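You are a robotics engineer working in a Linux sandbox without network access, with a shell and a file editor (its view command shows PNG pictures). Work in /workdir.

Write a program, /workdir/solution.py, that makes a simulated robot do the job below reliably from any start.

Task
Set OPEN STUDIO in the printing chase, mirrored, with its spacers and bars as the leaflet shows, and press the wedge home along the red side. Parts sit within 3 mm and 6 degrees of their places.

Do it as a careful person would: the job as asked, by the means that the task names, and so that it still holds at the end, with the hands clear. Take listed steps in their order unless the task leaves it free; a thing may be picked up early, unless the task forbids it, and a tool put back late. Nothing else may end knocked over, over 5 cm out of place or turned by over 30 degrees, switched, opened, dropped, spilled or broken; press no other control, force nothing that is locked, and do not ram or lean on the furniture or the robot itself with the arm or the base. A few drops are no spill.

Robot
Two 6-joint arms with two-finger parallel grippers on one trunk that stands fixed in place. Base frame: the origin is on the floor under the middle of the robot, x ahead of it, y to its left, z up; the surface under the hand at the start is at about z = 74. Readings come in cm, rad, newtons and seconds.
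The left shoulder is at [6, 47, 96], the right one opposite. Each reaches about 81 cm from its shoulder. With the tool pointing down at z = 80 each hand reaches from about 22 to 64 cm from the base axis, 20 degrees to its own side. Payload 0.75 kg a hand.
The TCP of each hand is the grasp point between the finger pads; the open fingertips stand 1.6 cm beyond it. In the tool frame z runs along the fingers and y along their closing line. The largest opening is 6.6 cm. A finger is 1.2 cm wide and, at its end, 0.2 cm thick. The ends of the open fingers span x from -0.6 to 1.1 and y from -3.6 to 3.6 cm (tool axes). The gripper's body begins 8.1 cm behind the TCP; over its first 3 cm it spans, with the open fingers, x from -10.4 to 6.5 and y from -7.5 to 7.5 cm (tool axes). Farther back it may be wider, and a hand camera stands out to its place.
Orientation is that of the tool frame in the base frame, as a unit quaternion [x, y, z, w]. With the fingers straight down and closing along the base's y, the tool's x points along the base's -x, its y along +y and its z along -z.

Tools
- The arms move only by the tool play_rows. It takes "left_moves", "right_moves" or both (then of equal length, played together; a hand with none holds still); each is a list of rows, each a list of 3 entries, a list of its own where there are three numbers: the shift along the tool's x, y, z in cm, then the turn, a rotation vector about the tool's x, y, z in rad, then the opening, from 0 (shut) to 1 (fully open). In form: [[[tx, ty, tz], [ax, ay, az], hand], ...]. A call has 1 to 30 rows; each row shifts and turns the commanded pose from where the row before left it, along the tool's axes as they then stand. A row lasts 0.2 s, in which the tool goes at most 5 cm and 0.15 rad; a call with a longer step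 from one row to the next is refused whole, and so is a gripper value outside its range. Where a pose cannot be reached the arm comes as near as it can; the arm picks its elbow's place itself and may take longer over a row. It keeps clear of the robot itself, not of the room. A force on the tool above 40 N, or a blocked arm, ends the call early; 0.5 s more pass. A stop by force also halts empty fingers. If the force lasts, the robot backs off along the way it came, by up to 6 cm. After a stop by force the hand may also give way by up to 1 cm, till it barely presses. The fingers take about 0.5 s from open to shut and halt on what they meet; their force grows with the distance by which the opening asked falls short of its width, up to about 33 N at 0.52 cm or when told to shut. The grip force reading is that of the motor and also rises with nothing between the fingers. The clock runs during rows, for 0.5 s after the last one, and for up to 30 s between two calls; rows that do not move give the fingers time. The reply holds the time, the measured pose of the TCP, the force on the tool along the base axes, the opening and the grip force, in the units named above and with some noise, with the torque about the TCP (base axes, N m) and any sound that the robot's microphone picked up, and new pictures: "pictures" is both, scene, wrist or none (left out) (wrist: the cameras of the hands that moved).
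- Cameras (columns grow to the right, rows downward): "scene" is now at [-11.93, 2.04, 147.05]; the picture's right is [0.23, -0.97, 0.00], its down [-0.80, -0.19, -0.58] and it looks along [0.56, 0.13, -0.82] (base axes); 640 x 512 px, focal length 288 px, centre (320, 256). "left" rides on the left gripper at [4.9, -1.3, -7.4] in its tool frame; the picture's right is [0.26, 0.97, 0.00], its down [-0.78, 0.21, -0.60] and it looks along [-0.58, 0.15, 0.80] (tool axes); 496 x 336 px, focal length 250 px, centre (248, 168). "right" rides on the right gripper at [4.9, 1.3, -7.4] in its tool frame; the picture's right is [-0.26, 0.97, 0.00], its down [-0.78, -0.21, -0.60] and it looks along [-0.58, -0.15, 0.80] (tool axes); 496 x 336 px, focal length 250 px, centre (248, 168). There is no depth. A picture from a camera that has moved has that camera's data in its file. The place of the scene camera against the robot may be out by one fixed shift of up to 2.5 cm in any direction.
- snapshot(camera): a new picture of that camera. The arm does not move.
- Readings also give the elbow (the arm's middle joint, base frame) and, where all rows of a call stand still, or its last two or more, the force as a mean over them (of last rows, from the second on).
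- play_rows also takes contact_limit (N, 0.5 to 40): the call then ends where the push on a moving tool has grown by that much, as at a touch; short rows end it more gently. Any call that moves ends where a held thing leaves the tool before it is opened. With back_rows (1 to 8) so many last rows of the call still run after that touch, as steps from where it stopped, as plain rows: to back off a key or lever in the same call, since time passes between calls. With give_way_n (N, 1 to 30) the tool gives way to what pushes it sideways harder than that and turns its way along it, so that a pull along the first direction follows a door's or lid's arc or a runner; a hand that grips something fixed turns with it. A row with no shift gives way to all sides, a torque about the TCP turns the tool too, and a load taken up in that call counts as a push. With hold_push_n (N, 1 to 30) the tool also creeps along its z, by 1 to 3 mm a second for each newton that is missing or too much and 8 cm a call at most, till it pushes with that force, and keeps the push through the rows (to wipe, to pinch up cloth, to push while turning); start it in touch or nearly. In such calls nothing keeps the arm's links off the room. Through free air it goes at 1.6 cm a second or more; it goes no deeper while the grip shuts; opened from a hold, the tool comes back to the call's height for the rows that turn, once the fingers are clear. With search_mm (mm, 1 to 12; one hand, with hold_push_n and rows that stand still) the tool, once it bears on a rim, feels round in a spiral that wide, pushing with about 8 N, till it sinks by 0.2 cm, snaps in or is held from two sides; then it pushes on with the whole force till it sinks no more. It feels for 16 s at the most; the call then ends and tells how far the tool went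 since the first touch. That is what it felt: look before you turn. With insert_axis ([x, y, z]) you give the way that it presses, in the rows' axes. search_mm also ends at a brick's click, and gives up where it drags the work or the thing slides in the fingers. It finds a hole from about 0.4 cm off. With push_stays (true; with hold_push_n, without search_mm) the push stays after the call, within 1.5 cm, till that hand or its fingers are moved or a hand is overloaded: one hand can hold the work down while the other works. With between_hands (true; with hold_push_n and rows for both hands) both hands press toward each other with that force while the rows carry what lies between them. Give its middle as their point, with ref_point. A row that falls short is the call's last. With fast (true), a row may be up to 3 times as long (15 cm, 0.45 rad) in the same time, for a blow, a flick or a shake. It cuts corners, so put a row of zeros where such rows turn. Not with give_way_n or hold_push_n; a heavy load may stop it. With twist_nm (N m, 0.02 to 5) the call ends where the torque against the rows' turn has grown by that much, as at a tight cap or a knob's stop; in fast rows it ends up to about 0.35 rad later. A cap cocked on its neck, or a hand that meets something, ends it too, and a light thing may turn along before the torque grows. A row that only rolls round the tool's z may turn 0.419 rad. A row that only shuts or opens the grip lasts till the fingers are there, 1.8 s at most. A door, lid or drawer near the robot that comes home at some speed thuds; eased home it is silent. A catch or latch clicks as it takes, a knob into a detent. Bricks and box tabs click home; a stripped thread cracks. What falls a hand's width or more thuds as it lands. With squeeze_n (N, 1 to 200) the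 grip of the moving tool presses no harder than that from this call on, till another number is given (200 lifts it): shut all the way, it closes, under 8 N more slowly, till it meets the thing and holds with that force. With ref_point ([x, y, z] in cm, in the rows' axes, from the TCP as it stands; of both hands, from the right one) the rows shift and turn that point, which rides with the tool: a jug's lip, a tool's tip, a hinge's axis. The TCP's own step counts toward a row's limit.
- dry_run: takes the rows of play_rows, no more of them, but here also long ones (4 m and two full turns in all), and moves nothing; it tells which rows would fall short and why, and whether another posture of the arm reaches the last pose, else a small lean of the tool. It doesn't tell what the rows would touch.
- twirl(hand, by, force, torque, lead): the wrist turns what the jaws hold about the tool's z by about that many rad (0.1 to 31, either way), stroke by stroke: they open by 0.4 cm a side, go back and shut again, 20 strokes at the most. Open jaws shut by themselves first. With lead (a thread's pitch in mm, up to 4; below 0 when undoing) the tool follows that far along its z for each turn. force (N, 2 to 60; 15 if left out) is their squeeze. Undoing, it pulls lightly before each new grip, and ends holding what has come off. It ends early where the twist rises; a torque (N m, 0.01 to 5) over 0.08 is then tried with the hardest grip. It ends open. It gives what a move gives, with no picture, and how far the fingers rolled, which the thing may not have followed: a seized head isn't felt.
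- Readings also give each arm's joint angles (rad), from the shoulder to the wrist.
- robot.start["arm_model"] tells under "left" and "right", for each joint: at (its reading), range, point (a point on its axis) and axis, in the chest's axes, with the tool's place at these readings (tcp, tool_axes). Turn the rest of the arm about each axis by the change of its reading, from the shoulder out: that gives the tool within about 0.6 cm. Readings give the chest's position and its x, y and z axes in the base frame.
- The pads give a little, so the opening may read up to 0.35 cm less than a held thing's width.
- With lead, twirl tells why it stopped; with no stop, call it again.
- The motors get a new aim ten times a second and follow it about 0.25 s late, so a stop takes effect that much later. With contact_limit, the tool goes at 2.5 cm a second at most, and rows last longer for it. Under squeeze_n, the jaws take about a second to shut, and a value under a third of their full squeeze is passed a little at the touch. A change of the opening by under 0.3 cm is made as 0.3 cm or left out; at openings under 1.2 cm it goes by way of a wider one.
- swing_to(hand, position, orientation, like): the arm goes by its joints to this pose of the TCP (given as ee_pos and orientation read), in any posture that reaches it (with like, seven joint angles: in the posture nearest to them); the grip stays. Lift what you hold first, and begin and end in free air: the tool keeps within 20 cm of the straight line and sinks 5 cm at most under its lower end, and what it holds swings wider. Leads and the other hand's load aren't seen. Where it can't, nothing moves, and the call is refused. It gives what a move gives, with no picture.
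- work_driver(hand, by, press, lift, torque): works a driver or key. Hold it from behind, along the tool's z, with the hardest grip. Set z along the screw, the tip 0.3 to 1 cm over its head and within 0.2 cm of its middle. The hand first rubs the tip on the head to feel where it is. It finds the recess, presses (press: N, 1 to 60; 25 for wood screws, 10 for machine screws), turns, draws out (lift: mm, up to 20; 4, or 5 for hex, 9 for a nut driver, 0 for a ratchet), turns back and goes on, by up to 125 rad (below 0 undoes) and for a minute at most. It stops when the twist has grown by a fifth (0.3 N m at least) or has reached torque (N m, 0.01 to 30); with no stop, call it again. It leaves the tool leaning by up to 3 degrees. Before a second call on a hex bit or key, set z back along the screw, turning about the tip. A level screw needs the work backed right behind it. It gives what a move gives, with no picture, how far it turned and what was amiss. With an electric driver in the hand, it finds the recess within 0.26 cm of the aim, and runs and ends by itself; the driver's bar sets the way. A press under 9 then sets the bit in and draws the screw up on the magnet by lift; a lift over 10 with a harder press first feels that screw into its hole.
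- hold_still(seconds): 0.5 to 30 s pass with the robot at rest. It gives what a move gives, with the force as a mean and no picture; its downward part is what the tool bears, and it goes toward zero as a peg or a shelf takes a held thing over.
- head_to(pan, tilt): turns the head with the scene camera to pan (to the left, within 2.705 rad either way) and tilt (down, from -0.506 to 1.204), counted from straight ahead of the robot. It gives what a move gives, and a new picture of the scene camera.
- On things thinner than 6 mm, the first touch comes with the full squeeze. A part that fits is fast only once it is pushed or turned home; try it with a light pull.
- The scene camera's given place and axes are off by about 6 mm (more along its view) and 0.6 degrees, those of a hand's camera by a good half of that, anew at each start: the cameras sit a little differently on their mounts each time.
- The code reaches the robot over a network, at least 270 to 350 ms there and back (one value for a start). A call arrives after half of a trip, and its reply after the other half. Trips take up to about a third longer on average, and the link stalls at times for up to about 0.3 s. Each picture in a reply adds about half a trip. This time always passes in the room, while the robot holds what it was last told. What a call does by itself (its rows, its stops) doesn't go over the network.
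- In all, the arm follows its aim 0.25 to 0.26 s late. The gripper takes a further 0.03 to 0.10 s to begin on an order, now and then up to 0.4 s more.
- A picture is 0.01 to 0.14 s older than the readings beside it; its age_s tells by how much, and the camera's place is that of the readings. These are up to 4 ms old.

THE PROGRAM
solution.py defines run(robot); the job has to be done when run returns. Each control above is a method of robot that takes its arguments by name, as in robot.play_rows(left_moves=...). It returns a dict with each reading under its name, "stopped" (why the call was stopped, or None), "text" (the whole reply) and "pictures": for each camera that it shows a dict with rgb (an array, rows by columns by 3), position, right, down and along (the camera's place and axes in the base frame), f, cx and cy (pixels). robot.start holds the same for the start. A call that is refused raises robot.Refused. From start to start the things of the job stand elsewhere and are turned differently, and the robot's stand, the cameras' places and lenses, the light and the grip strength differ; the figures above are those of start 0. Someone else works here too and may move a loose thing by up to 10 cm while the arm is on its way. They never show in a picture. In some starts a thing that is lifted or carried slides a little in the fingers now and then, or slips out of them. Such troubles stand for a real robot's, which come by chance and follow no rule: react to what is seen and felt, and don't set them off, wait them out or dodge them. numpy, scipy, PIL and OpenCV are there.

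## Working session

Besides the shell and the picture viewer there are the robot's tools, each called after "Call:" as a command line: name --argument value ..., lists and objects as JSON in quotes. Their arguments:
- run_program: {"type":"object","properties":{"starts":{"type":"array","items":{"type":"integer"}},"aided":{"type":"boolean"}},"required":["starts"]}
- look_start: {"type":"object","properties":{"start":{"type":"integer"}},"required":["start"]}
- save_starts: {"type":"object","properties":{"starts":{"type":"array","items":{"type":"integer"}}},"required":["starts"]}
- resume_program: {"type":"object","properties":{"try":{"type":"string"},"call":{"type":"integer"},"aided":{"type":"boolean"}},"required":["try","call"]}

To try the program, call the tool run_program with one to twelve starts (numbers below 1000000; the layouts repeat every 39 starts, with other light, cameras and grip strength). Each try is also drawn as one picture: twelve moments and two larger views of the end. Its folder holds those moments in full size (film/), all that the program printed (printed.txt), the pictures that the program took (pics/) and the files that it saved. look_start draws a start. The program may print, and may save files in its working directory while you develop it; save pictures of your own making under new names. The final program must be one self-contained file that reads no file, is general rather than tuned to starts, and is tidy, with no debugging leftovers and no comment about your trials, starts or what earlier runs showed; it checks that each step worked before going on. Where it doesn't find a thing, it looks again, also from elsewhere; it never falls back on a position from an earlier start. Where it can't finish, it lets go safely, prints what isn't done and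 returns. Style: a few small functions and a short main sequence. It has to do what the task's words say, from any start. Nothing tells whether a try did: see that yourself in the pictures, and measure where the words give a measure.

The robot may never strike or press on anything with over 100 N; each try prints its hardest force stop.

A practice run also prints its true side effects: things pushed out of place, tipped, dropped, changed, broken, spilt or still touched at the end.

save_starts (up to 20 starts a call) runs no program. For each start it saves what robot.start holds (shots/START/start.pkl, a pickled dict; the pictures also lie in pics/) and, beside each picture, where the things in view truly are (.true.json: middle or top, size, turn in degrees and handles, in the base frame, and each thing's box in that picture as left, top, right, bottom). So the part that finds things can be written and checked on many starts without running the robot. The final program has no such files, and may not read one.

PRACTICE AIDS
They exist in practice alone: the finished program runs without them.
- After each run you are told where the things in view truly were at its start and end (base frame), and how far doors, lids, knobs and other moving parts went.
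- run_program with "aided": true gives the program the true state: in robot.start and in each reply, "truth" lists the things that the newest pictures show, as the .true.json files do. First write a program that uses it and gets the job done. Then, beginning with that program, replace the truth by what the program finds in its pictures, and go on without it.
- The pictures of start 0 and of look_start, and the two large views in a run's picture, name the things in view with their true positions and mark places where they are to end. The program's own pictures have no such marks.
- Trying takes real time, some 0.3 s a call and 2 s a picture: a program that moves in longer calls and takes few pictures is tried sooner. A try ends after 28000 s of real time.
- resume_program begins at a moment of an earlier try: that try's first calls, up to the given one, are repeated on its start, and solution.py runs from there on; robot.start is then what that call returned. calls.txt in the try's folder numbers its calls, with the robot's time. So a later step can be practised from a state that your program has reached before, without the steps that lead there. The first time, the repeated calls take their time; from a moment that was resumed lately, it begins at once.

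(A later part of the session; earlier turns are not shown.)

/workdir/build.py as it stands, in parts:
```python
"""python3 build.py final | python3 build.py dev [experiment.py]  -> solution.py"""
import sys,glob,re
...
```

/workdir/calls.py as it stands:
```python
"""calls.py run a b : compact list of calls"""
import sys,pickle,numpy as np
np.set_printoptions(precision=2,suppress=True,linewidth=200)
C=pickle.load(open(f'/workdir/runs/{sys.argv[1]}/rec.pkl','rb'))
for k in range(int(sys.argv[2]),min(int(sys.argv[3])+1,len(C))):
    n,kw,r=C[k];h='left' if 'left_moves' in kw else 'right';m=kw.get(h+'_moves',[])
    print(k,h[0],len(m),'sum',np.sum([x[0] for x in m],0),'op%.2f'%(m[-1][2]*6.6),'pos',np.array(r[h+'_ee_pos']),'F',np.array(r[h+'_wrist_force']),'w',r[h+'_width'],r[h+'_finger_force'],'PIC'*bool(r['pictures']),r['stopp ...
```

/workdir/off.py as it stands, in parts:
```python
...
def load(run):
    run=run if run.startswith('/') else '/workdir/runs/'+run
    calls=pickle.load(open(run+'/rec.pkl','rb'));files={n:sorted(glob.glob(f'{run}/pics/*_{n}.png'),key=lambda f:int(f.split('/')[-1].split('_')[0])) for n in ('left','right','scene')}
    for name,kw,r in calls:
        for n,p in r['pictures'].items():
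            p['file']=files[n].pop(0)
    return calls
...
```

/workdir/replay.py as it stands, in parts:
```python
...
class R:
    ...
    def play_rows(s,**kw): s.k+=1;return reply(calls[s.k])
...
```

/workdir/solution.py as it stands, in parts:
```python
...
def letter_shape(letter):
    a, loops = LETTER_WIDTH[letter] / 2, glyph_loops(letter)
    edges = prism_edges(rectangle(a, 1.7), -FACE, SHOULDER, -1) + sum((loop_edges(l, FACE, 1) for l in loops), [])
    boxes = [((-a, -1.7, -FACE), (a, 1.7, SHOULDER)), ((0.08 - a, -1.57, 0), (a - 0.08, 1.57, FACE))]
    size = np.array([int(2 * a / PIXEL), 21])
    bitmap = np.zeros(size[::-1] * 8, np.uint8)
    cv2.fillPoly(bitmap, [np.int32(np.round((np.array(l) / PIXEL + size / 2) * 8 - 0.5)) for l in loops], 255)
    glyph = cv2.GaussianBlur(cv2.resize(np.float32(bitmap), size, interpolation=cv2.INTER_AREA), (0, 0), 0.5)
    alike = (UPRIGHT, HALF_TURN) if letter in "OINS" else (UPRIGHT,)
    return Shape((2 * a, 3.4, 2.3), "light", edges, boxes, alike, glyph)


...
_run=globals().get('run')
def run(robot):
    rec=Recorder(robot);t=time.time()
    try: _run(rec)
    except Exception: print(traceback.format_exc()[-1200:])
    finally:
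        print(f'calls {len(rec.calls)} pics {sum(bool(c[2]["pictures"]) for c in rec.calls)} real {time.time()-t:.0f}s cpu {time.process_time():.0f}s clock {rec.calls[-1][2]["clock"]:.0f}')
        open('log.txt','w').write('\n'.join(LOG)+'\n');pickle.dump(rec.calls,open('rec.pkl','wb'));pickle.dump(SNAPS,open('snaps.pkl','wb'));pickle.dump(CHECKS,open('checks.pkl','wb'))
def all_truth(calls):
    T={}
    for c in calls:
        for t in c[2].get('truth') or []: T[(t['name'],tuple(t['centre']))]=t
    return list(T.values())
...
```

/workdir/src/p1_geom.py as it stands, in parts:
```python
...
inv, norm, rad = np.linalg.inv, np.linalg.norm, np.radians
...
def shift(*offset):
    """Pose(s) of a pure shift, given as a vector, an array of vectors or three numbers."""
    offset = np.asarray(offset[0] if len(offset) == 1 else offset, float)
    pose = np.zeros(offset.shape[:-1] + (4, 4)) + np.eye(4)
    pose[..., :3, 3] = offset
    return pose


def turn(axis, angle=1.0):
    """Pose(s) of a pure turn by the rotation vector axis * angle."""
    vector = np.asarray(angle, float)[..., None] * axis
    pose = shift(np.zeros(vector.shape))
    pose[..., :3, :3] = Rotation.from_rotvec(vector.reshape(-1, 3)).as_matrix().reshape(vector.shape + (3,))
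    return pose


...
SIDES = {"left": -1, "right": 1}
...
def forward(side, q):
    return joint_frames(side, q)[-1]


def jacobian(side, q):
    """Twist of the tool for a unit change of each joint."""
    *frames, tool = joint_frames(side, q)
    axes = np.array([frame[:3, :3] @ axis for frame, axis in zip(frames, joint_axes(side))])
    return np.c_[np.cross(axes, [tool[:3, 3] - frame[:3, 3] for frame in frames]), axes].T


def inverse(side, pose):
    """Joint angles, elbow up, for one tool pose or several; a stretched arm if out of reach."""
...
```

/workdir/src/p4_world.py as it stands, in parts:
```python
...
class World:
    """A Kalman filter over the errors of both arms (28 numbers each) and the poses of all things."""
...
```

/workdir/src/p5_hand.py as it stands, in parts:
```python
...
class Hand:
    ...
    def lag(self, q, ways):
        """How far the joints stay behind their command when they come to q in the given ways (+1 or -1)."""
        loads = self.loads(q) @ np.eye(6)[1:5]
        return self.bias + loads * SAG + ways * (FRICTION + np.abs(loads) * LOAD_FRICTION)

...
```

```bash
cd /workdir && for x in "024_start1 597 603" "024_start0 704 708" "024_start2 588 593" "024_start6 597 603"; do python3 calls.py $x | cut -c1-110; echo; done; grep -h '!chase' runs/024_start{0,1,2,6,35}/log.txt | awk '$1>500' | cut -c1-100
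```

```text
597 l 2 sum [-0.08  0.03  0.04] op6.60 pos [28.17 14.19 77.77] F [-3.1  3.3  1.7] w 6.57 0.1    
598 l 2 sum [-0.13 -0.22 -0.45] op6.60 pos [28.24 14.23 77.77] F [-2.2  1.2 -1.2] w 6.57 0.0    
599 l 2 sum [ 0.01 -0.04 -0.  ] op6.60 pos [28.41 13.99 77.77] F [ 1.5 -1.7 -1.6] w 6.57 0.0    
600 l 2 sum [ 0.05  0.08 -0.04] op6.60 pos [28.28 14.13 77.81] F [-1.2  0.8 -1.3] w 6.57 0.1    
601 l 4 sum [-0.01 -0.19  1.94] op6.60 pos [28.46 13.89 76.34] F [-2.6  4.9  0.9] w 6.57 0.1    
602 l 24 sum [-16.47  -0.79  -0.42] op6.60 pos [30.5  13.07 76.34] F [ 3.6 -3.5 -1.9] w 6.57 0.0  stopped in r
603 l 4 sum [ 0.27 -0.92 -4.66] op6.60 pos [30.31 12.61 80.31] F [ 0.7 -0.1 -3.5] w 6.57 0.1    

704 l 1 sum [0 0 0] op6.60 pos [27.86  3.9  81.44] F [ 4.5 -8.6 -2.1] w 6.59 0.1 PIC   
705 l 7 sum [0.2  0.25 4.76] op6.60 pos [27.83  3.87 77.94] F [-0.2 -2.2  2.2] w 6.59 0.1    
706 l 4 sum [-0.   -0.73  1.21] op6.60 pos [27.92  3.7  76.37] F [-3.6  5.5  1.8] w 6.59 0.1    
707 l 24 sum [-16.03   1.73   1.89] op6.60 pos [32.12  1.87 76.43] F [ 2.6 -4.4 -1. ] w 6.59 0.0  stopped in r
708 l 5 sum [-2.06 -0.71 -5.37] op6.60 pos [32.68  1.29 80.86] F [-0.9  0.3 -3.6] w 6.59 0.0    

588 l 13 sum [0.83 0.27 1.53] op6.60 pos [26.4   3.7  76.71] F [-4.6  5.3  1.5] w 6.59 0.1    
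589 l 26 sum [17.1  -0.64 -0.72] op6.60 pos [38.42  1.57 75.55] F [-22.7  10.3   9. ] w 6.59 0.0    
590 l 4 sum [ 3.07 -1.77  0.23] op6.60 pos [41.79  3.34 75.54] F [-20.8   7.1   4.2] w 6.59 0.1    
591 l 4 sum [ 1.67 -1.55  0.11] op6.60 pos [44.57  5.47 75.56] F [-10.2  -2.   -0.8] w 6.59 0.1    
592 l 3 sum [-3.69  2.83 -0.62] op6.60 pos [44.76  5.63 75.57] F [-3.5  4.2  0. ] w 6.59 0.0    
593 l 2 sum [-0.81 -0.18 -1.06] op6.60 pos [43.92  5.67 76.06] F [ 7.4 -7.9 -3.2] w 6.59 0.1    

597 r 7 sum [ 0.62 -0.14  1.83] op6.60 pos [28.02 -1.07 76.28] F [-4.4 -7.8  2.3] w 6.57 0.1    
598 r 23 sum [15.1  -0.32  0.89] op6.60 pos [37.61  1.81 75.59] F [-19.7  -9.1   5.7] w 6.58 0.1    
599 r 4 sum [3.18 1.66 0.47] op6.60 pos [40.94  0.25 75.61] F [-19.6  -9.8   2.9] w 6.57 0.1    
600 r 4 sum [2.2  1.6  0.16] op6.60 pos [43.88 -1.84 75.69] F [-17.2  -8.1   2.9] w 6.57 0.1    
601 r 4 sum [-4.68 -2.75 -0.92] op6.60 pos [43.86 -1.8  75.64] F [ 5.1  7.3 -3. ] w 6.57 0.1    
602 r 2 sum [-0.78 -0.24 -1.22] op6.60 pos [42.87 -1.89 76.27] F [ 6.4  9.3 -3.5] w 6.57 0.1    
603 r 6 sum [ 1.5  -0.6  -5.42] op6.60 pos [42.63 -1.98 81.37] F [ 0.2  0.8 -3.8] w 6.57 0.0    

 701 !chase (36.76,3.87,74.82 y-89.1 t0.1) (52.08,3.75,74.79 y-90.8 t0.2)
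 592 !chase (36.57,14.32,74.80 y-88.5 t0.1) (51.97,14.25,74.79 y-90.1 t0.1)
 607 !chase (38.13,13.56,74.80 y-88.5 t0.1) (51.97,14.25,74.79 y-90.1 t0.1)
 620 !chase (38.13,13.63,74.80 y-88.5 t0.1) (51.97,14.25,74.79 y-90.1 t0.1)
 577 !chase (35.93,3.81,74.82 y-88.8 t0.1) (52.73,3.64,74.83 y-90.6 t0.2)
 596 !chase (54.60,5.01,74.83 y-92.2 t0.2) (52.73,3.64,74.83 y-90.6 t0.2)
 592 !chase (36.72,-1.78,74.79 y-89.2 t0.1) (51.43,-1.76,74.79 y-88.2 t0.1)
 605 !chase (52.99,0.43,74.79 y-86.2 t0.1) (51.43,-1.76,74.79 y-88.2 t0.1)
 641 !chase (36.47,4.83,74.80 y-90.3 t0.2) (52.23,4.79,74.79 y-90.7 t0.2)
 657 !chase (54.21,6.62,74.79 y-92.0 t0.2) (52.23,4.79,74.79 y-90.7 t0.2)
```

```bash
cd /workdir && export OMP_NUM_THREADS=1; cat > an43.py <<'E'
from off import *
rows_=[]
for run in ['024_start2','024_start6','024_start35','024_start23']:
    C=pickle.load(open(f'runs/{run}/rec.pkl','rb'))
    class R: start=C[0][2]
    w=World(R)
    for h in w.hands:
        n=h.name;cmd=forward(h.side,h.command);S=[]
        for k,(name,kw,r) in enumerate(C[1:],1):
            rows=kw.get(n+'_moves')
            if not rows: continue
            q=np.delete(r[n+'_joint angles'],2)
            for t,a,_ in rows: cmd=cmd@shift(t)@turn(np.array(a))
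            if r['stopped'] or 'hold_push_n' in kw or any('reach' in x for x in r): break
            W=np.r_[r[n+'_wrist_force'],np.array(r[n+'_moment'])*100]
            S.append((jacobian(h.side,q).T@W/100,inverse(h.side,cmd)-q-h.lag(q,0),norm(W[:3]),k))
            if k>590 and norm(W[:3])>17 or (k<100 and norm(W[:3])>12): print(run,k,n,W[:3],W[3:]/100)
        rows_+=S
        T=np.array([s[0] for s in S]);L=np.array([s[1] for s in S])
        print(run,n,len(S),'K',np.round([-(T[:,j]-T[:,j].mean())@(L[:,j]-L[:,j].mean())/((L[:,j]-L[:,j].mean())**2).sum() for j in range(6)],1),'corr',np.round([np.corrcoef(T[:,j],L[:,j])[0,1] for j in range(6)],2))
E
python3 an43.py
```

```text
024_start2 62 left [12.5 -1.6 -0.4] [ 0.12  0.22 -0.01]
024_start2 left 347 K [ 62.7  43.3 146.7  27.   50.3   8.4] corr [-0.89 -0.49 -0.77 -0.5  -0.22 -0.7 ]
024_start2 right 145 K [ 34.2  29.7 168.1   3.8 -64.5   6.1] corr [-0.41 -0.35 -0.86 -0.09  0.21 -0.7 ]
024_start6 left 319 K [30.  43.8 90.  -1.7 26.4  5.3] corr [-0.34 -0.53 -0.55  0.05 -0.15 -0.64]
024_start6 69 right [13.6  2.9 -2.7] [-0.03  0.01 -0.03]
024_start6 right 263 K [ 64.3  47.8 128.3   7.3   5.1   5.8] corr [-0.84 -0.57 -0.75 -0.18 -0.03 -0.54]
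024_start35 59 left [14.6 -2.5 -5.4] [0.1  0.1  0.04]
024_start35 60 left [11.8  1.  -4.1] [ 0.15 -0.06  0.44]
024_start35 61 left [ 5.1 11.4  2.9] [-0.07 -0.2   0.57]
024_start35 left 422 K [ 58.9  50.2 117.6   0.8  38.8   5. ] corr [-0.78 -0.56 -0.68 -0.02 -0.2  -0.56]
024_start35 37 right [-12.9  -3.3   1.7] [ 0.04 -0.04  0.03]
024_start35 38 right [-12.   -2.8   1.5] [ 0.02 -0.07  0.02]
024_start35 45 right [-11.   -7.3  -1.2] [ 0.09 -0.07  0.04]
024_start35 46 right [-9.9 -6.8 -0.5] [ 0.06 -0.1   0.04]
024_start35 47 right [ -8.2 -10.2   0.1] [ 0.08 -0.06  0.07]
024_start35 48 right [-8.5 -9.5 -0.3] [ 0.07 -0.03  0.07]
024_start35 91 right [ 7.2 11.2 -4.3] [-0.01  0.05 -0.05]
024_start35 96 right [ -5.9 -11.1   1.2] [0.08 0.04 0.07]
024_start35 97 right [ -5.1 -11.6   0.7] [0.07 0.03 0.08]
024_start35 right 209 K [ 24.9  36.5 139.6   4.4   7.1   6.2] corr [-0.27 -0.42 -0.72 -0.11 -0.03 -0.66]
024_start23 7 left [-9.6  6.9 -3.8] [ 0.03 -0.01  0.11]
024_start23 left 287 K [39.8 41.6 79.6 12.2 47.9  6.6] corr [-0.67 -0.51 -0.48 -0.32 -0.3  -0.63]
024_start23 right 117 K [ 18.7  30.1 123.3   2.1  -0.4   5. ] corr [-0.27 -0.45 -0.74 -0.06  0.   -0.58]
```

View /workdir/runs/024_start0/film.png

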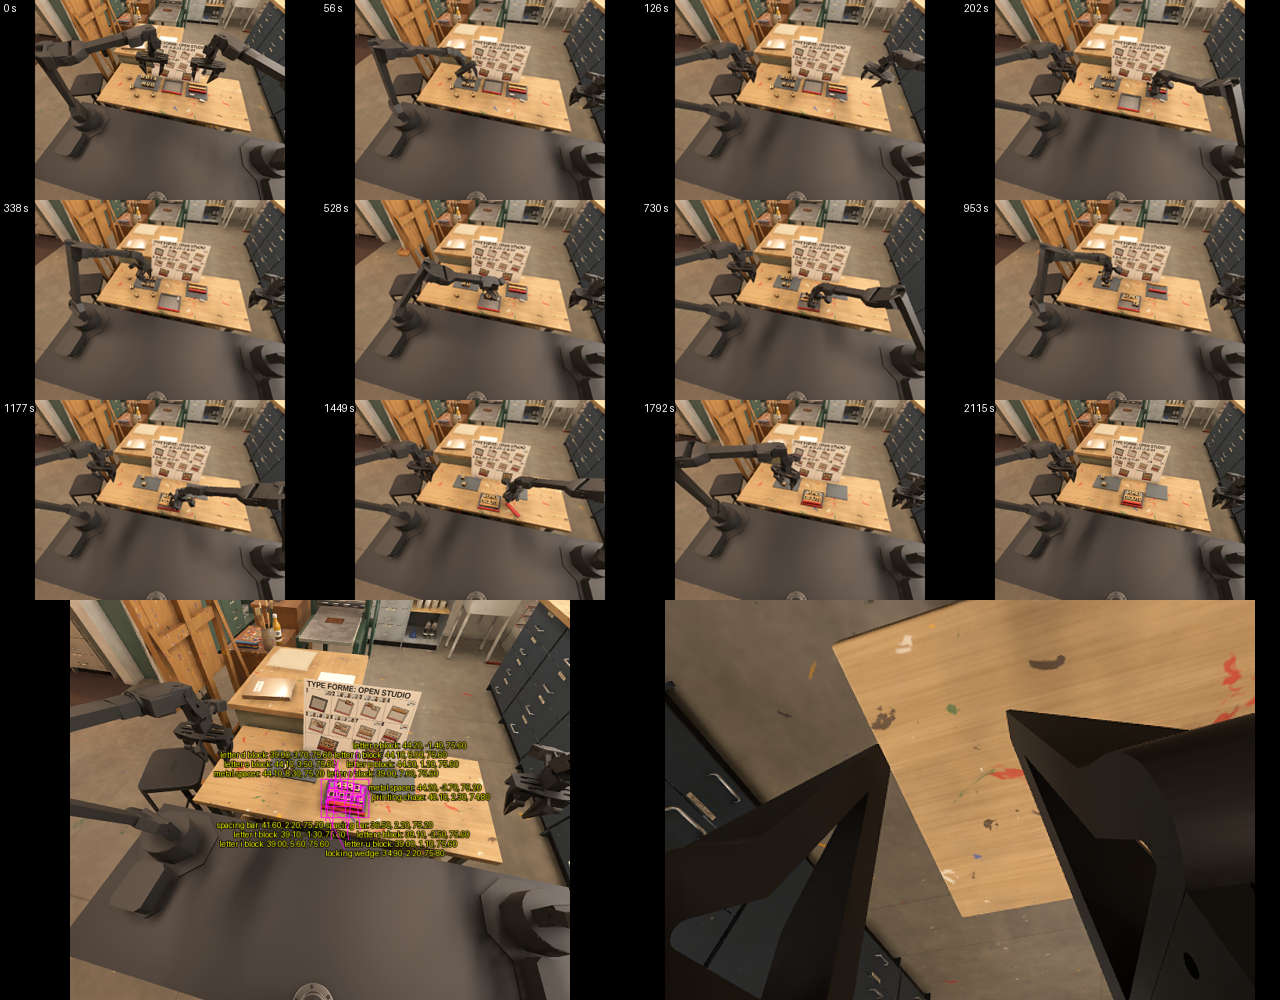

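```bash
cd /workdir && export OMP_NUM_THREADS=1; cat > an43.py <<'E'
from off import *
T=[];L=[]
for run in ['024_start2','024_start6','024_start35','024_start23','023_start22','023_start24','023_start3','021_start9']:
    C=pickle.load(open(f'runs/{run}/rec.pkl','rb'))
    for k in range(2,len(C)):
        (_,kw,r),p=C[k],C[k-1][2]
        for n,s in SIDES.items():
            rows=kw.get(n+'_moves')
            if not rows or r['stopped'] or 'hold_push_n' in kw or len(rows)>29: continue
            W,W0=[np.r_[x[n+'_wrist_force'],np.array(x[n+'_moment'])*100] for x in (r,p)]
            if max(norm(W[:3]),norm(W0[:3]))<17: continue
            q,q0=[np.delete(x[n+'_joint angles'],2) for x in (r,p)];t,t0=jacobian(s,q).T@W/100,jacobian(s,q0).T@W0/100
            l0=-t0/np.array([70,70,70,10,10,10]);cmd=forward(s,q0+l0)
            for a,b,_ in rows: cmd=cmd@shift(a)@turn(np.array(b))
            T.append(t-t0);L.append(inverse(s,cmd)-q-l0)
T,L=np.array(T),np.array(L);print(len(T),[round(-T[:,j]@L[:,j]/(L[:,j]@L[:,j]),1) for j in range(6)],[round(-T[:,j]@T[:,j]/(T[:,j]@L[:,j]),1) for j in range(6)],T.std(0))
E
python3 an43.py; grep -E '^ +(49[0-9]|5[01][0-9]) ' runs/024_start3/log.txt | grep -E 'I#|pushed|settled' | cut -c1-130 | tail -22; python3 calls.py 024_start3 508 517 | cut -c1-120
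```

```text
115 [np.float64(71.1), np.float64(53.6), np.float64(115.3), np.float64(25.8), np.float64(115.2), np.float64(2.7)] [np.float64(76.1), np.float64(302.9), np.float64(233.7), np.float64(58.2), np.float64(362.0), np.float64(73.3)] [2.32 1.87 3.33 0.78 2.6  0.21]
 491 absorb I#5 [s0.79 n78 (55.66,31.67,75.19 y136.3 t3.1)] 0.94 0.41
 491 track I#5 [s0.79 n78 (55.66,31.67,75.19 y136.3 t3.1)] 0.94 1.00
 492 settled 0.11
 495 settled 0.09
 496 take I#5 3.40 3.28 (0.52,-0.02,2.01 y179.8 t165.4)
 499 load I#5 [s0.91 n74 (35.18,-2.23,77.81 y89.0 t7.4)] [-0.35  0.01  0.19  0.01 -0.13 -0.  ]
 501 load I#5 [s0.92 n74 (35.22,-2.54,78.18 y88.5 t0.4)] [-0.03  0.    0.07 -0.    0.   -0.  ]
 504 settled 0.08
 510 settled 0.05
 511 pushed (-3.49,-1.07,0.84 y180.0 t1.5) [-9.7, 15.5, 6.8]
 515 track I#5 [s0.43 n52 (35.61,-3.20,75.55 y86.6 t0.3)] -1.01 1.00
 517 track I#5 [s0.28 n68 (35.68,-3.19,75.56 y86.8 t0.3)] -0.60 1.00
 517 !examine I#5 0.52 0.46 [-0.09 -0.47  0.41  0.52  0.03 -0.06]
 517 !set I#5 left 2.90 [-0.1  -0.05  0.05 -0.   -0.   -0.  ] False true(-1.9,-0.1,-0.5 y-7 t90) ch[35.8, -5.9]-91
 517 !earlier I#5 2 [-0.1  -0.05  0.05 -0.   -0.   -0.  ]
 519 track I#5 [s0.35 n33 (35.47,-3.15,75.54 y87.0 t0.3)] -1.45 1.00
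 519 absorb I#5 [s0.92 n29 (35.74,-1.33,74.73 y25.6 t89.6)] 0.96 0.00
508 l 2 sum [-0.49  0.24  0.26] op0.00 pos [35.06 -0.71 78.3 ] F [ 2.3 -4.2 -1.2] w 3.28 31.5    
509 l 2 sum [-0.07  0.03 -0.  ] op0.00 pos [35.06 -0.66 78.25] F [ 2.9 -3.1  0. ] w 3.28 32.2    
510 l 2 sum [ 0.13 -0.07 -0.12] op0.00 pos [35.   -0.49 78.11] F [-0.9  2.1 -1.2] w 3.28 31.8    
511 l 5 sum [ 0.83 -0.54  1.07] op0.00 pos [35.26 -1.21 77.87] F [-9.7 15.5  6.8] w 3.28 31.9    
512 l 2 sum [ 0. -0.  0.] op3.98 pos [35.25 -1.17 77.89] F [-0.8  2.3  0.1] w 4.0 0.1    
513 l 5 sum [ 1.58 -0.05 -4.86] op3.98 pos [35.3  -1.2  81.32] F [ 0.2 -0.8 -4.4] w 4.0 0.0    
514 l 4 sum [ 0.85  0.14 -2.2 ] op6.60 pos [35.31 -1.2  83.8 ] F [ 0.5 -0.1 -3.9] w 6.6 0.0    
515 l 1 sum [0 0 0] op6.60 pos [35.33 -1.2  83.84] F [ 0.5 -0.8 -4.3] w 6.6 0.0 PIC   
516 l 16 sum [-1.27  1.78  5.16] op6.60 pos [34.4  -1.03 80.15] F [0.5 0.1 2.8] w 6.6 0.0    
517 l 1 sum [0 0 0] op6.60 pos [34.4  -1.   80.12] F [ 1.  -0.5  1.1] w 6.6 0.1 PIC   
```

```bash
cd /workdir && export OMP_NUM_THREADS=1; cat > an43.py <<'E'
from off import *
S=[]
for run in ['024_start2','024_start6','024_start35','024_start23','023_start22','023_start24','023_start3','023_start35','021_start9']:
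    C=pickle.load(open(f'runs/{run}/rec.pkl','rb'))
    class R: start=C[0][2]
    H={h.name:h for h in World(R).hands};cmd={}
    for k in range(2,len(C)):
        (_,kw,r),p=C[k],C[k-1][2]
        for n,s in SIDES.items():
            rows=kw.get(n+'_moves')
            if not rows: continue
            q=np.delete(r[n+'_joint angles'],2);h=H[n]
            if r['pictures']: cmd[n]=forward(s,q+h.lag(q,0));continue
            if n not in cmd: continue
            if r['stopped'] or 'hold_push_n' in kw: del cmd[n];continue
            for a,b,_ in rows: cmd[n]=cmd[n]@shift(a)@turn(np.array(b))
            W=np.r_[r[n+'_wrist_force'],np.array(r[n+'_moment'])*100]
            l=inverse(s,cmd[n])-q-h.lag(q,0);J=jacobian(s,q)
            if norm(J[:3]@l)>2.2: S.append((J,l,-J.T@W/100));print(run,k,n[0],'F',W[:3],'gap',J[:3]@l,'l',np.degrees(l).round(1),'t',(-J.T@W/100).round(1)) if len(S)%3==0 else 0
L,T=[np.array([x[i] for x in S]) for i in (1,2)];print(len(S),((T*L).sum(0)/(L*L).sum(0)).round(0),((T*T).sum(0)/(L*T).sum(0)).round(0))
E
python3 an43.py | cut -c1-170
```

```text
024_start2 64 l F [ 5.5  6.8 -3. ] gap [-2.82 -1.8   0.71] l [ 4.  -1.   0.3  0.2 -0.1 -0.9] t [ 4.4 -2.  -1.8  0.9 -0.1 -0.4]
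024_start2 293 r F [ 0.1 -0.8 -4.4] gap [-0.05  1.02  2.34] l [ 0.6 -2.1 -0.6 -0.1  0.1  0.4] t [ 0.2 -2.5 -1.5  0.1 -0.2  0.1]
024_start2 590 l F [-20.8   7.1   4.2] gap [5.23 3.49 0.47] l [-5.8 -0.3 -0.1 -2.  -1.1  0.4] t [-7.  -1.4 -4.9 -2.2 -3.2  0.4]
024_start6 70 r F [10.5 -0.5 -0.2] gap [-4.01  2.04  0.39] l [ 5.  -0.8  0.6 -0.2  0.4 -0.4] t [ 5.2  1.   2.1  0.8  1.7 -0.4]
024_start6 165 r F [ 0.2  0.7 -3.6] gap [0.92 0.37 2.1 ] l [-0.4 -1.5 -1.3 -0.2  0.3  0.7] t [-0.2 -1.9 -0.8 -0.   0.1  0. ]
024_start6 257 r F [-0.7  1.5 -3.3] gap [0.39 0.44 2.33] l [ 0.1 -1.9 -0.5 -0.4  0.   0.4] t [-0.8 -1.9 -0.9 -0.  -0.1 -0. ]
024_start6 320 l F [-0.7 -0.5 -3.6] gap [ 0.32 -0.77  2.18] l [ 0.1 -1.3 -1.5 -0.2  0.8  0.9] t [-0.6 -2.1 -1.2  0.  -0.2  0.1]
024_start6 350 l F [ 0.9 -1.5 -3. ] gap [ 0.01 -0.71  2.39] l [ 0.4 -2.1 -0.3 -0.3  0.2  0.6] t [ 0.  -1.4 -0.4  0.   0.3  0. ]
024_start6 420 l F [ 2.4 -0.3 -3.5] gap [ 0.81 -0.64  2.24] l [ 0.4 -1.5 -1.3 -0.4  0.3  1.2] t [ 0.3 -1.6 -0.3  0.1  0.3  0.1]
024_start6 600 r F [-17.2  -8.1   2.9] gap [ 5.06 -2.59  1.36] l [-5.1 -0.1 -2.2 -1.4  0.2  1. ] t [-5.1 -1.7 -4.6 -1.6 -2.9  0.4]
024_start35 60 l F [11.8  1.  -4.1] gap [-3.39 -1.55  0.39] l [ 4.3 -0.8  0.4  0.1  1.3 -0.8] t [ 5.5 -0.9  1.3  0.8  1.4 -0.4]
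024_start35 224 l F [ 0.5 -1.5 -3.7] gap [ 0.24 -0.36  2.16] l [ 0.1 -1.7 -0.5 -0.1  0.8  0.2] t [-0.3 -2.1 -0.9 -0.2  0.1 -0. ]
024_start35 326 l F [ 1.2  1.2 -3.4] gap [ 0.27 -0.8   2.04] l [ 0.3 -1.6 -0.9 -0.4  0.1  0.3] t [ 0.9 -1.9 -1.1  0.3 -0.1  0.1]
024_start35 650 l F [-19.9   7.1   6.3] gap [ 5.17  2.86 -0.49] l [-5.4  1.3 -1.1 -2.7 -1.2  0.1] t [-6.4 -0.1 -4.2 -2.5 -3.  -0.3]
024_start23 102 l F [10.8 -2.  -4.5] gap [-1.73 -1.27  0.68] l [ 2.8 -1.   0.1  0.6  1.   1.7] t [ 2.9 -0.3  2.5  0.9  1.6  0.1]
024_start23 538 r F [-0.4  0.3 -4.1] gap [0.62 0.38 2.23] l [-0.4 -1.7 -0.8  0.1  0.5  0.2] t [-0.3 -2.4 -1.3  0.2 -0.2  0.1]
024_start23 625 l F [-12.5  -0.7   0.9] gap [ 2.86  1.33 -0.01] l [-3.5  0.6 -1.3 -1.2 -0.5  0.9] t [-4.8 -1.1 -3.  -1.1 -1.6  0.5]
023_start22 278 l F [ 0.6 -1.8 -3.1] gap [ 0.58 -0.24  2.43] l [-0.3 -1.9 -0.3  0.2  0.3  0.3] t [-0.4 -1.8 -0.7 -0.2  0.1  0. ]
023_start22 666 r F [ 0.2  0.4 -3.8] gap [0.53 0.62 2.12] l [-0.  -1.7 -0.8 -0.3  0.1  0.7] t [-0.1 -2.1 -1.   0.1 -0.   0.1]
023_start22 746 l F [-13.1   5.3   1.4] gap [ 2.77  1.79 -0.25] l [-2.9  0.7 -0.5 -1.8 -0.7  0.3] t [-3.8 -1.6 -3.6 -1.6 -2.  -0.1]
023_start24 115 r F [12.9 -2.4  7.4] gap [-5.13  1.69 -0.93] l [ 5.6  0.2  1.8  1.6  0.8 -1.5] t [ 6.1  4.9  4.1  1.7  1.4 -0.3]
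023_start24 189 l F [ 0.5  0.1 -3.6] gap [ 0.76 -0.23  2.45] l [-0.4 -1.3 -1.6 -0.2  0.8  0.7] t [ 0.3 -2.3 -1.2  0.3 -0.1  0. ]
023_start24 410 l F [ 0.6 -1.5 -4. ] gap [ 0.57 -0.35  2.89] l [-0.2 -2.7  0.4 -0.1 -0.4  0.2] t [-0.1 -2.4 -1.1  0.1  0.1  0. ]
023_start24 486 l F [-0.9  0.5 -3.6] gap [ 0.6  -0.35  2.16] l [-0.2 -1.4 -1.  -0.4  0.4  1. ] t [-0.3 -2.3 -1.5  0.2 -0.4  0.1]
023_start24 580 l F [-0.6  0.6 -3.6] gap [ 0.95 -0.49  2.16] l [-0.5 -1.4 -1.4 -0.1  0.4 -0.2] t [-0.2 -2.1 -1.3  0.1 -0.2  0.1]
023_start24 686 r F [-15.   -1.1  -1.1] gap [ 4.8  -2.85 -0.28] l [-5.   1.4 -2.  -2.3 -0.8  0.4] t [-6.1 -2.8 -4.  -1.7 -2.1  0.1]
023_start3 95 r F [16.2 -2.9 16.1] gap [-5.73  1.39 -2.04] l [5.8 1.5 1.9 2.3 0.9 0.9] t [7.1 9.4 6.8 2.7 1.7 0.2]
023_start3 111 r F [14.7 -9.7 13.7] gap [-6.56  2.3  -2.02] l [ 7.1  1.6  1.5  2.1  0.7 -1.4] t [ 9.2  7.2  3.8  2.4  0.4 -0.5]
023_start3 565 r F [-14.2  -4.    1.5] gap [ 3.41 -2.77  0.44] l [-4.1 -0.2 -0.3 -1.5 -0.2 -0.3] t [-4.  -1.6 -3.7 -1.7 -2.  -0.2]
023_start35 114 l F [16.4  2.1  5.6] gap [-5.72 -2.   -1.02] l [ 6.3  0.6  1.2  1.8  1.2 -0.5] t [ 7.8  4.4  4.3  2.3  1.7 -0.5]
023_start35 143 r F [2.7 0.4 0.1] gap [-1.   -0.57 -2.15] l [ 0.2  2.1  0.8 -1.  -0.4  0.4] t [ 0.4  0.5  1.   0.1  0.5 -0. ]
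023_start35 215 l F [ 0.4  0.6 -3.7] gap [ 0.31 -0.97  2.39] l [ 0.7 -1.9 -0.8 -0.4  0.1  0.9] t [ 0.4 -2.1 -1.1  0.3 -0.   0.1]
023_start35 340 l F [-18.1   6.4   1.8] gap [4.89 3.22 0.83] l [-5.4 -0.8  0.3 -2.4 -1.5  0.9] t [-5.6 -2.4 -5.  -2.  -2.8  0.2]
021_start9 85 l F [12.  -2.5  0.4] gap [-3.59 -1.99  0.34] l [ 4.2 -1.   0.9  1.5 -0.  -0.7] t [ 4.7  1.8  3.1  1.5  0.7 -0.2]
021_start9 174 l F [ 0.1 -0.4 -4.1] gap [ 0.19 -0.68  2.1 ] l [ 0.4 -1.7 -0.6 -0.1  0.3  0.7] t [-0.2 -2.3 -1.2  0.2 -0.1  0.1]
021_start9 225 l F [ 0.6  0.1 -3.4] gap [ 0.29 -0.89  2.17] l [ 0.4 -1.6 -1.1  0.1  0.2  0.4] t [ 0.3 -1.8 -0.9  0.1  0.1  0. ]
021_start9 358 l F [ 0.1  0.  -3.1] gap [ 0.36 -0.69  2.11] l [ 0.3 -1.5 -1.  -0.6  0.5  0.8] t [ 0.  -1.8 -1.   0.1 -0.1  0. ]
021_start9 414 l F [ 0.3  0.2 -4.7] gap [ 0.17 -0.74  2.13] l [ 0.3 -2.  -0.4  0.2 -0.1 -0.3] t [ 0.2 -2.6 -1.4  0.1 -0.   0. ]
021_start9 631 l F [-20.4   7.2   6.6] gap [ 5.53  3.88 -1.12] l [-6.   2.1 -1.8 -1.4 -0.2 -1.7] t [-6.5  0.4 -3.4 -2.3 -2.8 -0.5]
119 [ 67.  60. 109.  56.  93.  15.] [ 68. 168. 178.  65. 210.  26.]
```

```bash
cd /workdir && python3 calls.py 024_start36 514 518 | cut -c1-120; grep -E '^ +(51[0-9]|521) ' runs/024_start36/log.txt | grep -E 'pushed|!set' | cut -c1-150; python3 calls.py 023_start22 375 379 | cut -c1-120; grep -E '^ +(3[67][0-9]) ' runs/023_start22/log.txt | grep -E 'pushed|load' | cut -c1-150; python3 - <<'E'
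import pickle,json
D={}
for run,k,name in (('024_start3',510,'letter i'),('024_start36',514,'letter i')):
    C=pickle.load(open(f'runs/{run}/rec.pkl','rb'));D[round(C[k][2]['clock'])]=[c[1] for c in C[k+1:k+4]]
open('solution.py','w').write('D='+repr(D).replace('np.float64','float')+'''
def run(robot):
    K=D[min(D,key=lambda c:abs(c-robot.start['clock']))]
    def show(tag,r,h):
        t=[t for t in r['truth'] if t['name'].startswith('letter i')]
        print(tag,r[h+'_ee_pos'],r[h+'_wrist_force'],r[h+'_width'],[(x['centre'],x['yaw'],x['tilt']) for x in t])
    for n,kw in enumerate(K):
        key=[k for k in kw if 'moves' in k][0];h=key.split('_')[0]
        if n==0: show('start',robot.play_rows(**{key:[[[0,0,0],[0,0,0],0]]},pictures='wrist'),h)
        for rows in ([kw[key]] if n<2 else [[r] for r in kw[key]]): show(n,robot.play_rows(**{key:rows},pictures='wrist'),h)
''')
E
```

```text
514 l 4 sum [ 1.81 -0.57  3.37] op0.00 pos [38.95  8.57 77.87] F [ 1.5 -1.1  2.6] w 3.28 33.3    
515 l 4 sum [-0.97  1.41 -0.13] op0.00 pos [39.12  8.16 77.56] F [-12.6  11.2   5.9] w 3.28 32.6    
516 l 2 sum [0. 0. 0.] op3.98 pos [38.84  8.09 77.57] F [-1.   0.9  0.4] w 3.99 0.0    
517 l 5 sum [-1.66 -1.04 -4.32] op3.98 pos [38.92  8.   81.15] F [-0.2  0.6 -3.1] w 3.99 0.0    
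518 l 4 sum [-0.81 -0.08 -2.49] op6.60 pos [38.96  7.94 83.72] F [ 0.4  0.6 -3.8] w 6.57 0.2    
 515 pushed (-3.48,-1.12,1.07 y179.9 t1.2) [-12.6, 11.2, 5.9]
 521 !set I#4 left 2.15 [-0.1  -0.05  0.05  0.    0.   -0.  ] False true(-1.8,-0.5,-0.5 y-88 t90) ch[40.5, 4.5]-88
375 l 4 sum [ 0.06 -0.85  0.98] op0.00 pos [37.62 -1.97 78.18] F [-11.   14.6   8.8] w 3.29 30.2    
376 l 2 sum [0. 0. 0.] op3.99 pos [37.97 -2.02 77.89] F [-4.9  6.4  2.9] w 4.01 0.2    
377 l 4 sum [ 2.3  -0.71 -4.84] op3.99 pos [38.22 -2.11 81.65] F [ 0.9  0.6 -4.3] w 3.99 0.0    
378 l 4 sum [ 1.12 -0.48 -2.6 ] op6.60 pos [38.48 -2.12 84.4 ] F [ 0.1 -1.  -4.6] w 6.59 0.1    
379 l 1 sum [0 0 0] op6.60 pos [38.51 -2.11 84.45] F [-0.7 -0.8 -3.4] w 6.59 0.0 PIC   
 364 load S#10 [s0.92 n111 (37.29,-1.54,78.06 y-87.7 t6.5)] [-0.19  0.02  0.05 -0.   -0.12  0.01]
 366 load S#10 [s0.91 n111 (37.68,-1.71,78.46 y-87.2 t0.5)] [-0.01  0.01  0.02 -0.01  0.   -0.  ]
 375 pushed (5.96,-0.96,1.73 y-0.2 t0.4) [-11.0, 14.6, 8.8]
```

Call:
resume_program --try "024_start3" --call 510 --aided true

```text
start 3: the program ran to its end; ended at 1185 s after 8 calls; force stops 0; side effects: none; picture: runs/025_start3/film.png
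truly, at the start (base frame, cm): printing chase middle [52.2, -6.0, 74.8], turned -90.0 degrees; metal spacer middle [42.2, -22.9, 74.9], turned -157.0 degrees; letter o block middle [67.0, 21.1, 75.2], turned -150.0 degrees; letter p block middle [48.5, 6.9, 76.0], turned -90.0 degrees; letter e block middle [55.9, 16.3, 76.0], turned 57.0 degrees; letter n block middle [35.1, 22.7, 75.2], turned -59.0 degrees; metal spacer middle [45.7, -26.9, 75.6], turned -98.0 degrees; spacing bar middle [58.4, -25.7, 75.6], turned -90.0 degrees; letter s block middle [33.8, 13.2, 75.2], turned 13.0 degrees; letter t block middle [55.9, 6.8, 76.0], turned -90.0 degrees; letter u block middle [48.5, 14.2, 76.0], turned -90.0 degrees; letter d block middle [38.6, 31.7, 75.2], turned -148.0 degrees; letter i block middle [61.5, 22.5, 75.2], turned 45.0 degrees; letter o block middle [48.5, 10.5, 76.0], turned -90.0 degrees; spacing bar middle [54.3, -25.7, 75.6], turned -90.0 degrees; locking wedge middle [50.3, -25.7, 76.1], turned -90.0 degrees
truly, at the end (base frame, cm): printing chase middle [35.8, -5.9, 74.8], turned -91.0 degrees; letter o block middle [67.0, 21.1, 75.2], turned -150.0 degrees; letter p block middle [39.9, -7.2, 75.6], turned -91.0 degrees; letter e block middle [40.0, -4.9, 75.6], turned -91.0 degrees; letter n block middle [40.0, -2.5, 75.6], turned 89.0 degrees; metal spacer middle [39.8, -12.0, 75.2], turned 89.0 degrees; spacing bar middle [37.4, -5.9, 75.2], turned -91.0 degrees; letter s block middle [34.7, -11.7, 75.6], turned 89.0 degrees; letter t block middle [34.8, -9.4, 75.6], turned -91.0 degrees; letter u block middle [34.8, -7.0, 75.6], turned -91.0 degrees; letter d block middle [34.8, -4.5, 75.6], turned -91.0 degrees; letter i block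 middle [34.9, -0.8, 75.0], turned -97.0 degrees; letter o block middle [39.9, -9.7, 75.6], turned -91.0 degrees; spacing bar middle [55.3, -22.0, 75.6], turned -96.0 degrees; locking wedge middle [50.3, -25.7, 76.1], turned -90.0 degrees; letter r block middle [48.5, 18.0, 76.0], turned -90.0 degrees
start [35.01, -0.47, 78.14] [1.9, -1.6, -1.4] 3.28 [([34.7, -1.9, 76.4], 89.0, 3)]
0 [35.26, -1.21, 77.87] [-9.4, 13.9, 6.3] 3.28 [([34.9, -2.5, 76.1], 89.0, 3)]
1 [35.26, -1.2, 77.9] [-0.3, 0.7, 0.5] 3.96 [([34.9, -0.8, 75.0], -98.0, 90)]
2 [35.43, -1.39, 78.11] [-2.3, 4.3, -0.8] 4.0 [([34.9, -0.8, 75.0], -97.0, 90)]
2 [35.36, -1.31, 78.11] [2.7, -5.1, -3.0] 4.0 [([34.9, -0.8, 75.0], -97.0, 90)]
2 [35.39, -1.37, 79.29] [3.2, -2.8, -3.9] 4.0 [([34.9, -0.8, 75.0], -97.0, 90)]
2 [35.42, -1.38, 80.64] [4.1, -6.4, -3.6] 4.0 [([34.9, -0.8, 75.0], -97.0, 90)]
2 [35.28, -1.21, 81.57] [1.8, -2.0, -2.8] 4.0 [([34.9, -0.8, 75.0], -97.0, 90)]
```

Call:
resume_program --try "024_start36" --call 514 --aided true

```text
start 36: the program ran to its end; ended at 1218 s after 8 calls; force stops 0; side effects: none; picture: runs/026_start36/film.png
truly, at the start (base frame, cm): printing chase middle [57.2, 4.0, 74.8], turned -90.0 degrees; metal spacer middle [50.5, -10.3, 75.6], turned 15.0 degrees; letter o block middle [66.4, 30.5, 75.6], turned -57.0 degrees; letter p block middle [41.8, 15.4, 75.2], turned 86.0 degrees; letter e block middle [73.1, 30.4, 75.2], turned -49.0 degrees; letter n block middle [44.3, 41.1, 75.2], turned 43.0 degrees; metal spacer middle [45.8, -17.5, 74.8], turned -55.0 degrees; spacing bar middle [63.4, -15.7, 75.6], turned -90.0 degrees; letter s block middle [37.9, 23.6, 75.2], turned -107.0 degrees; letter t block middle [60.9, 16.8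, 76.0], turned -90.0 degrees; letter u block middle [53.5, 24.2, 76.0], turned -90.0 degrees; letter d block middle [63.8, 38.5, 75.6], turned 74.0 degrees; letter i block middle [58.4, 21.5, 76.0], turned 156.0 degrees; letter o block middle [53.5, 20.5, 76.0], turned -90.0 degrees; spacing bar middle [59.3, -15.7, 75.6], turned -90.0 degrees; locking wedge middle [55.3, -15.7, 76.1], turned -90.0 degrees
truly, at the end (base frame, cm): printing chase middle [40.5, 4.5, 74.8], turned -88.0 degrees; metal spacer middle [44.5, 10.6, 75.2], turned -88.0 degrees; letter p block middle [44.7, 3.5, 75.6], turned -88.0 degrees; letter e block middle [44.7, 5.8, 75.6], turned -88.0 degrees; letter n block middle [44.6, 8.2, 75.6], turned -88.0 degrees; metal spacer middle [44.9, -1.2, 75.2], turned -88.0 degrees; spacing bar middle [63.4, -15.7, 75.6], turned -90.0 degrees; letter s block middle [39.8, -1.3, 75.6], turned 92.0 degrees; letter t block middle [39.7, 1.0, 75.6], turned -88.0 degrees; letter u block middle [39.3, 3.4, 75.6], turned -88.0 degrees; letter d block middle [39.5, 6.0, 75.6], turned -89.0 degrees; letter i block middle [39.1, 7.9, 75.6], turned 91.0 degrees; letter o block middle [44.9, 1.0, 75.6], turned -88.0 degrees; spacing bar middle [42.2, 4.5, 75.2], turned -88.0 degrees; locking wedge middle [55.3, -15.7, 76.1], turned -90.0 degrees; letter r block middle [53.5, 28.0, 76.0], turned -90.0 degrees
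start [38.94, 8.58, 77.86] [1.7, -1.4, 3.2] 3.28 [([39.0, 8.3, 76.2], 92.0, 4)]
0 [39.12, 8.18, 77.56] [-10.8, 9.7, 5.4] 3.28 [([39.1, 7.9, 75.9], 93.0, 4)]
1 [38.86, 8.08, 77.57] [-0.3, 1.2, 0.9] 3.99 [([39.1, 7.9, 75.6], 92.0, 0)]
2 [38.94, 8.03, 77.62] [-3.8, 3.3, -1.5] 3.95 [([39.1, 7.9, 75.6], 92.0, 0)]
2 [38.9, 8.02, 77.68] [1.7, -0.7, -3.6] 3.99 [([39.1, 7.9, 75.6], 92.0, 0)]
2 [38.9, 8.03, 78.79] [-0.6, 1.7, -4.0] 3.99 [([39.1, 7.9, 75.6], 91.0, 0)]
2 [38.88, 8.02, 79.93] [-0.8, 0.9, -4.8] 3.99 [([39.1, 7.9, 75.6], 91.0, 0)]
2 [38.83, 8.02, 81.04] [-1.6, 0.6, -3.7] 3.99 [([39.1, 7.9, 75.6], 91.0, 0)]
```

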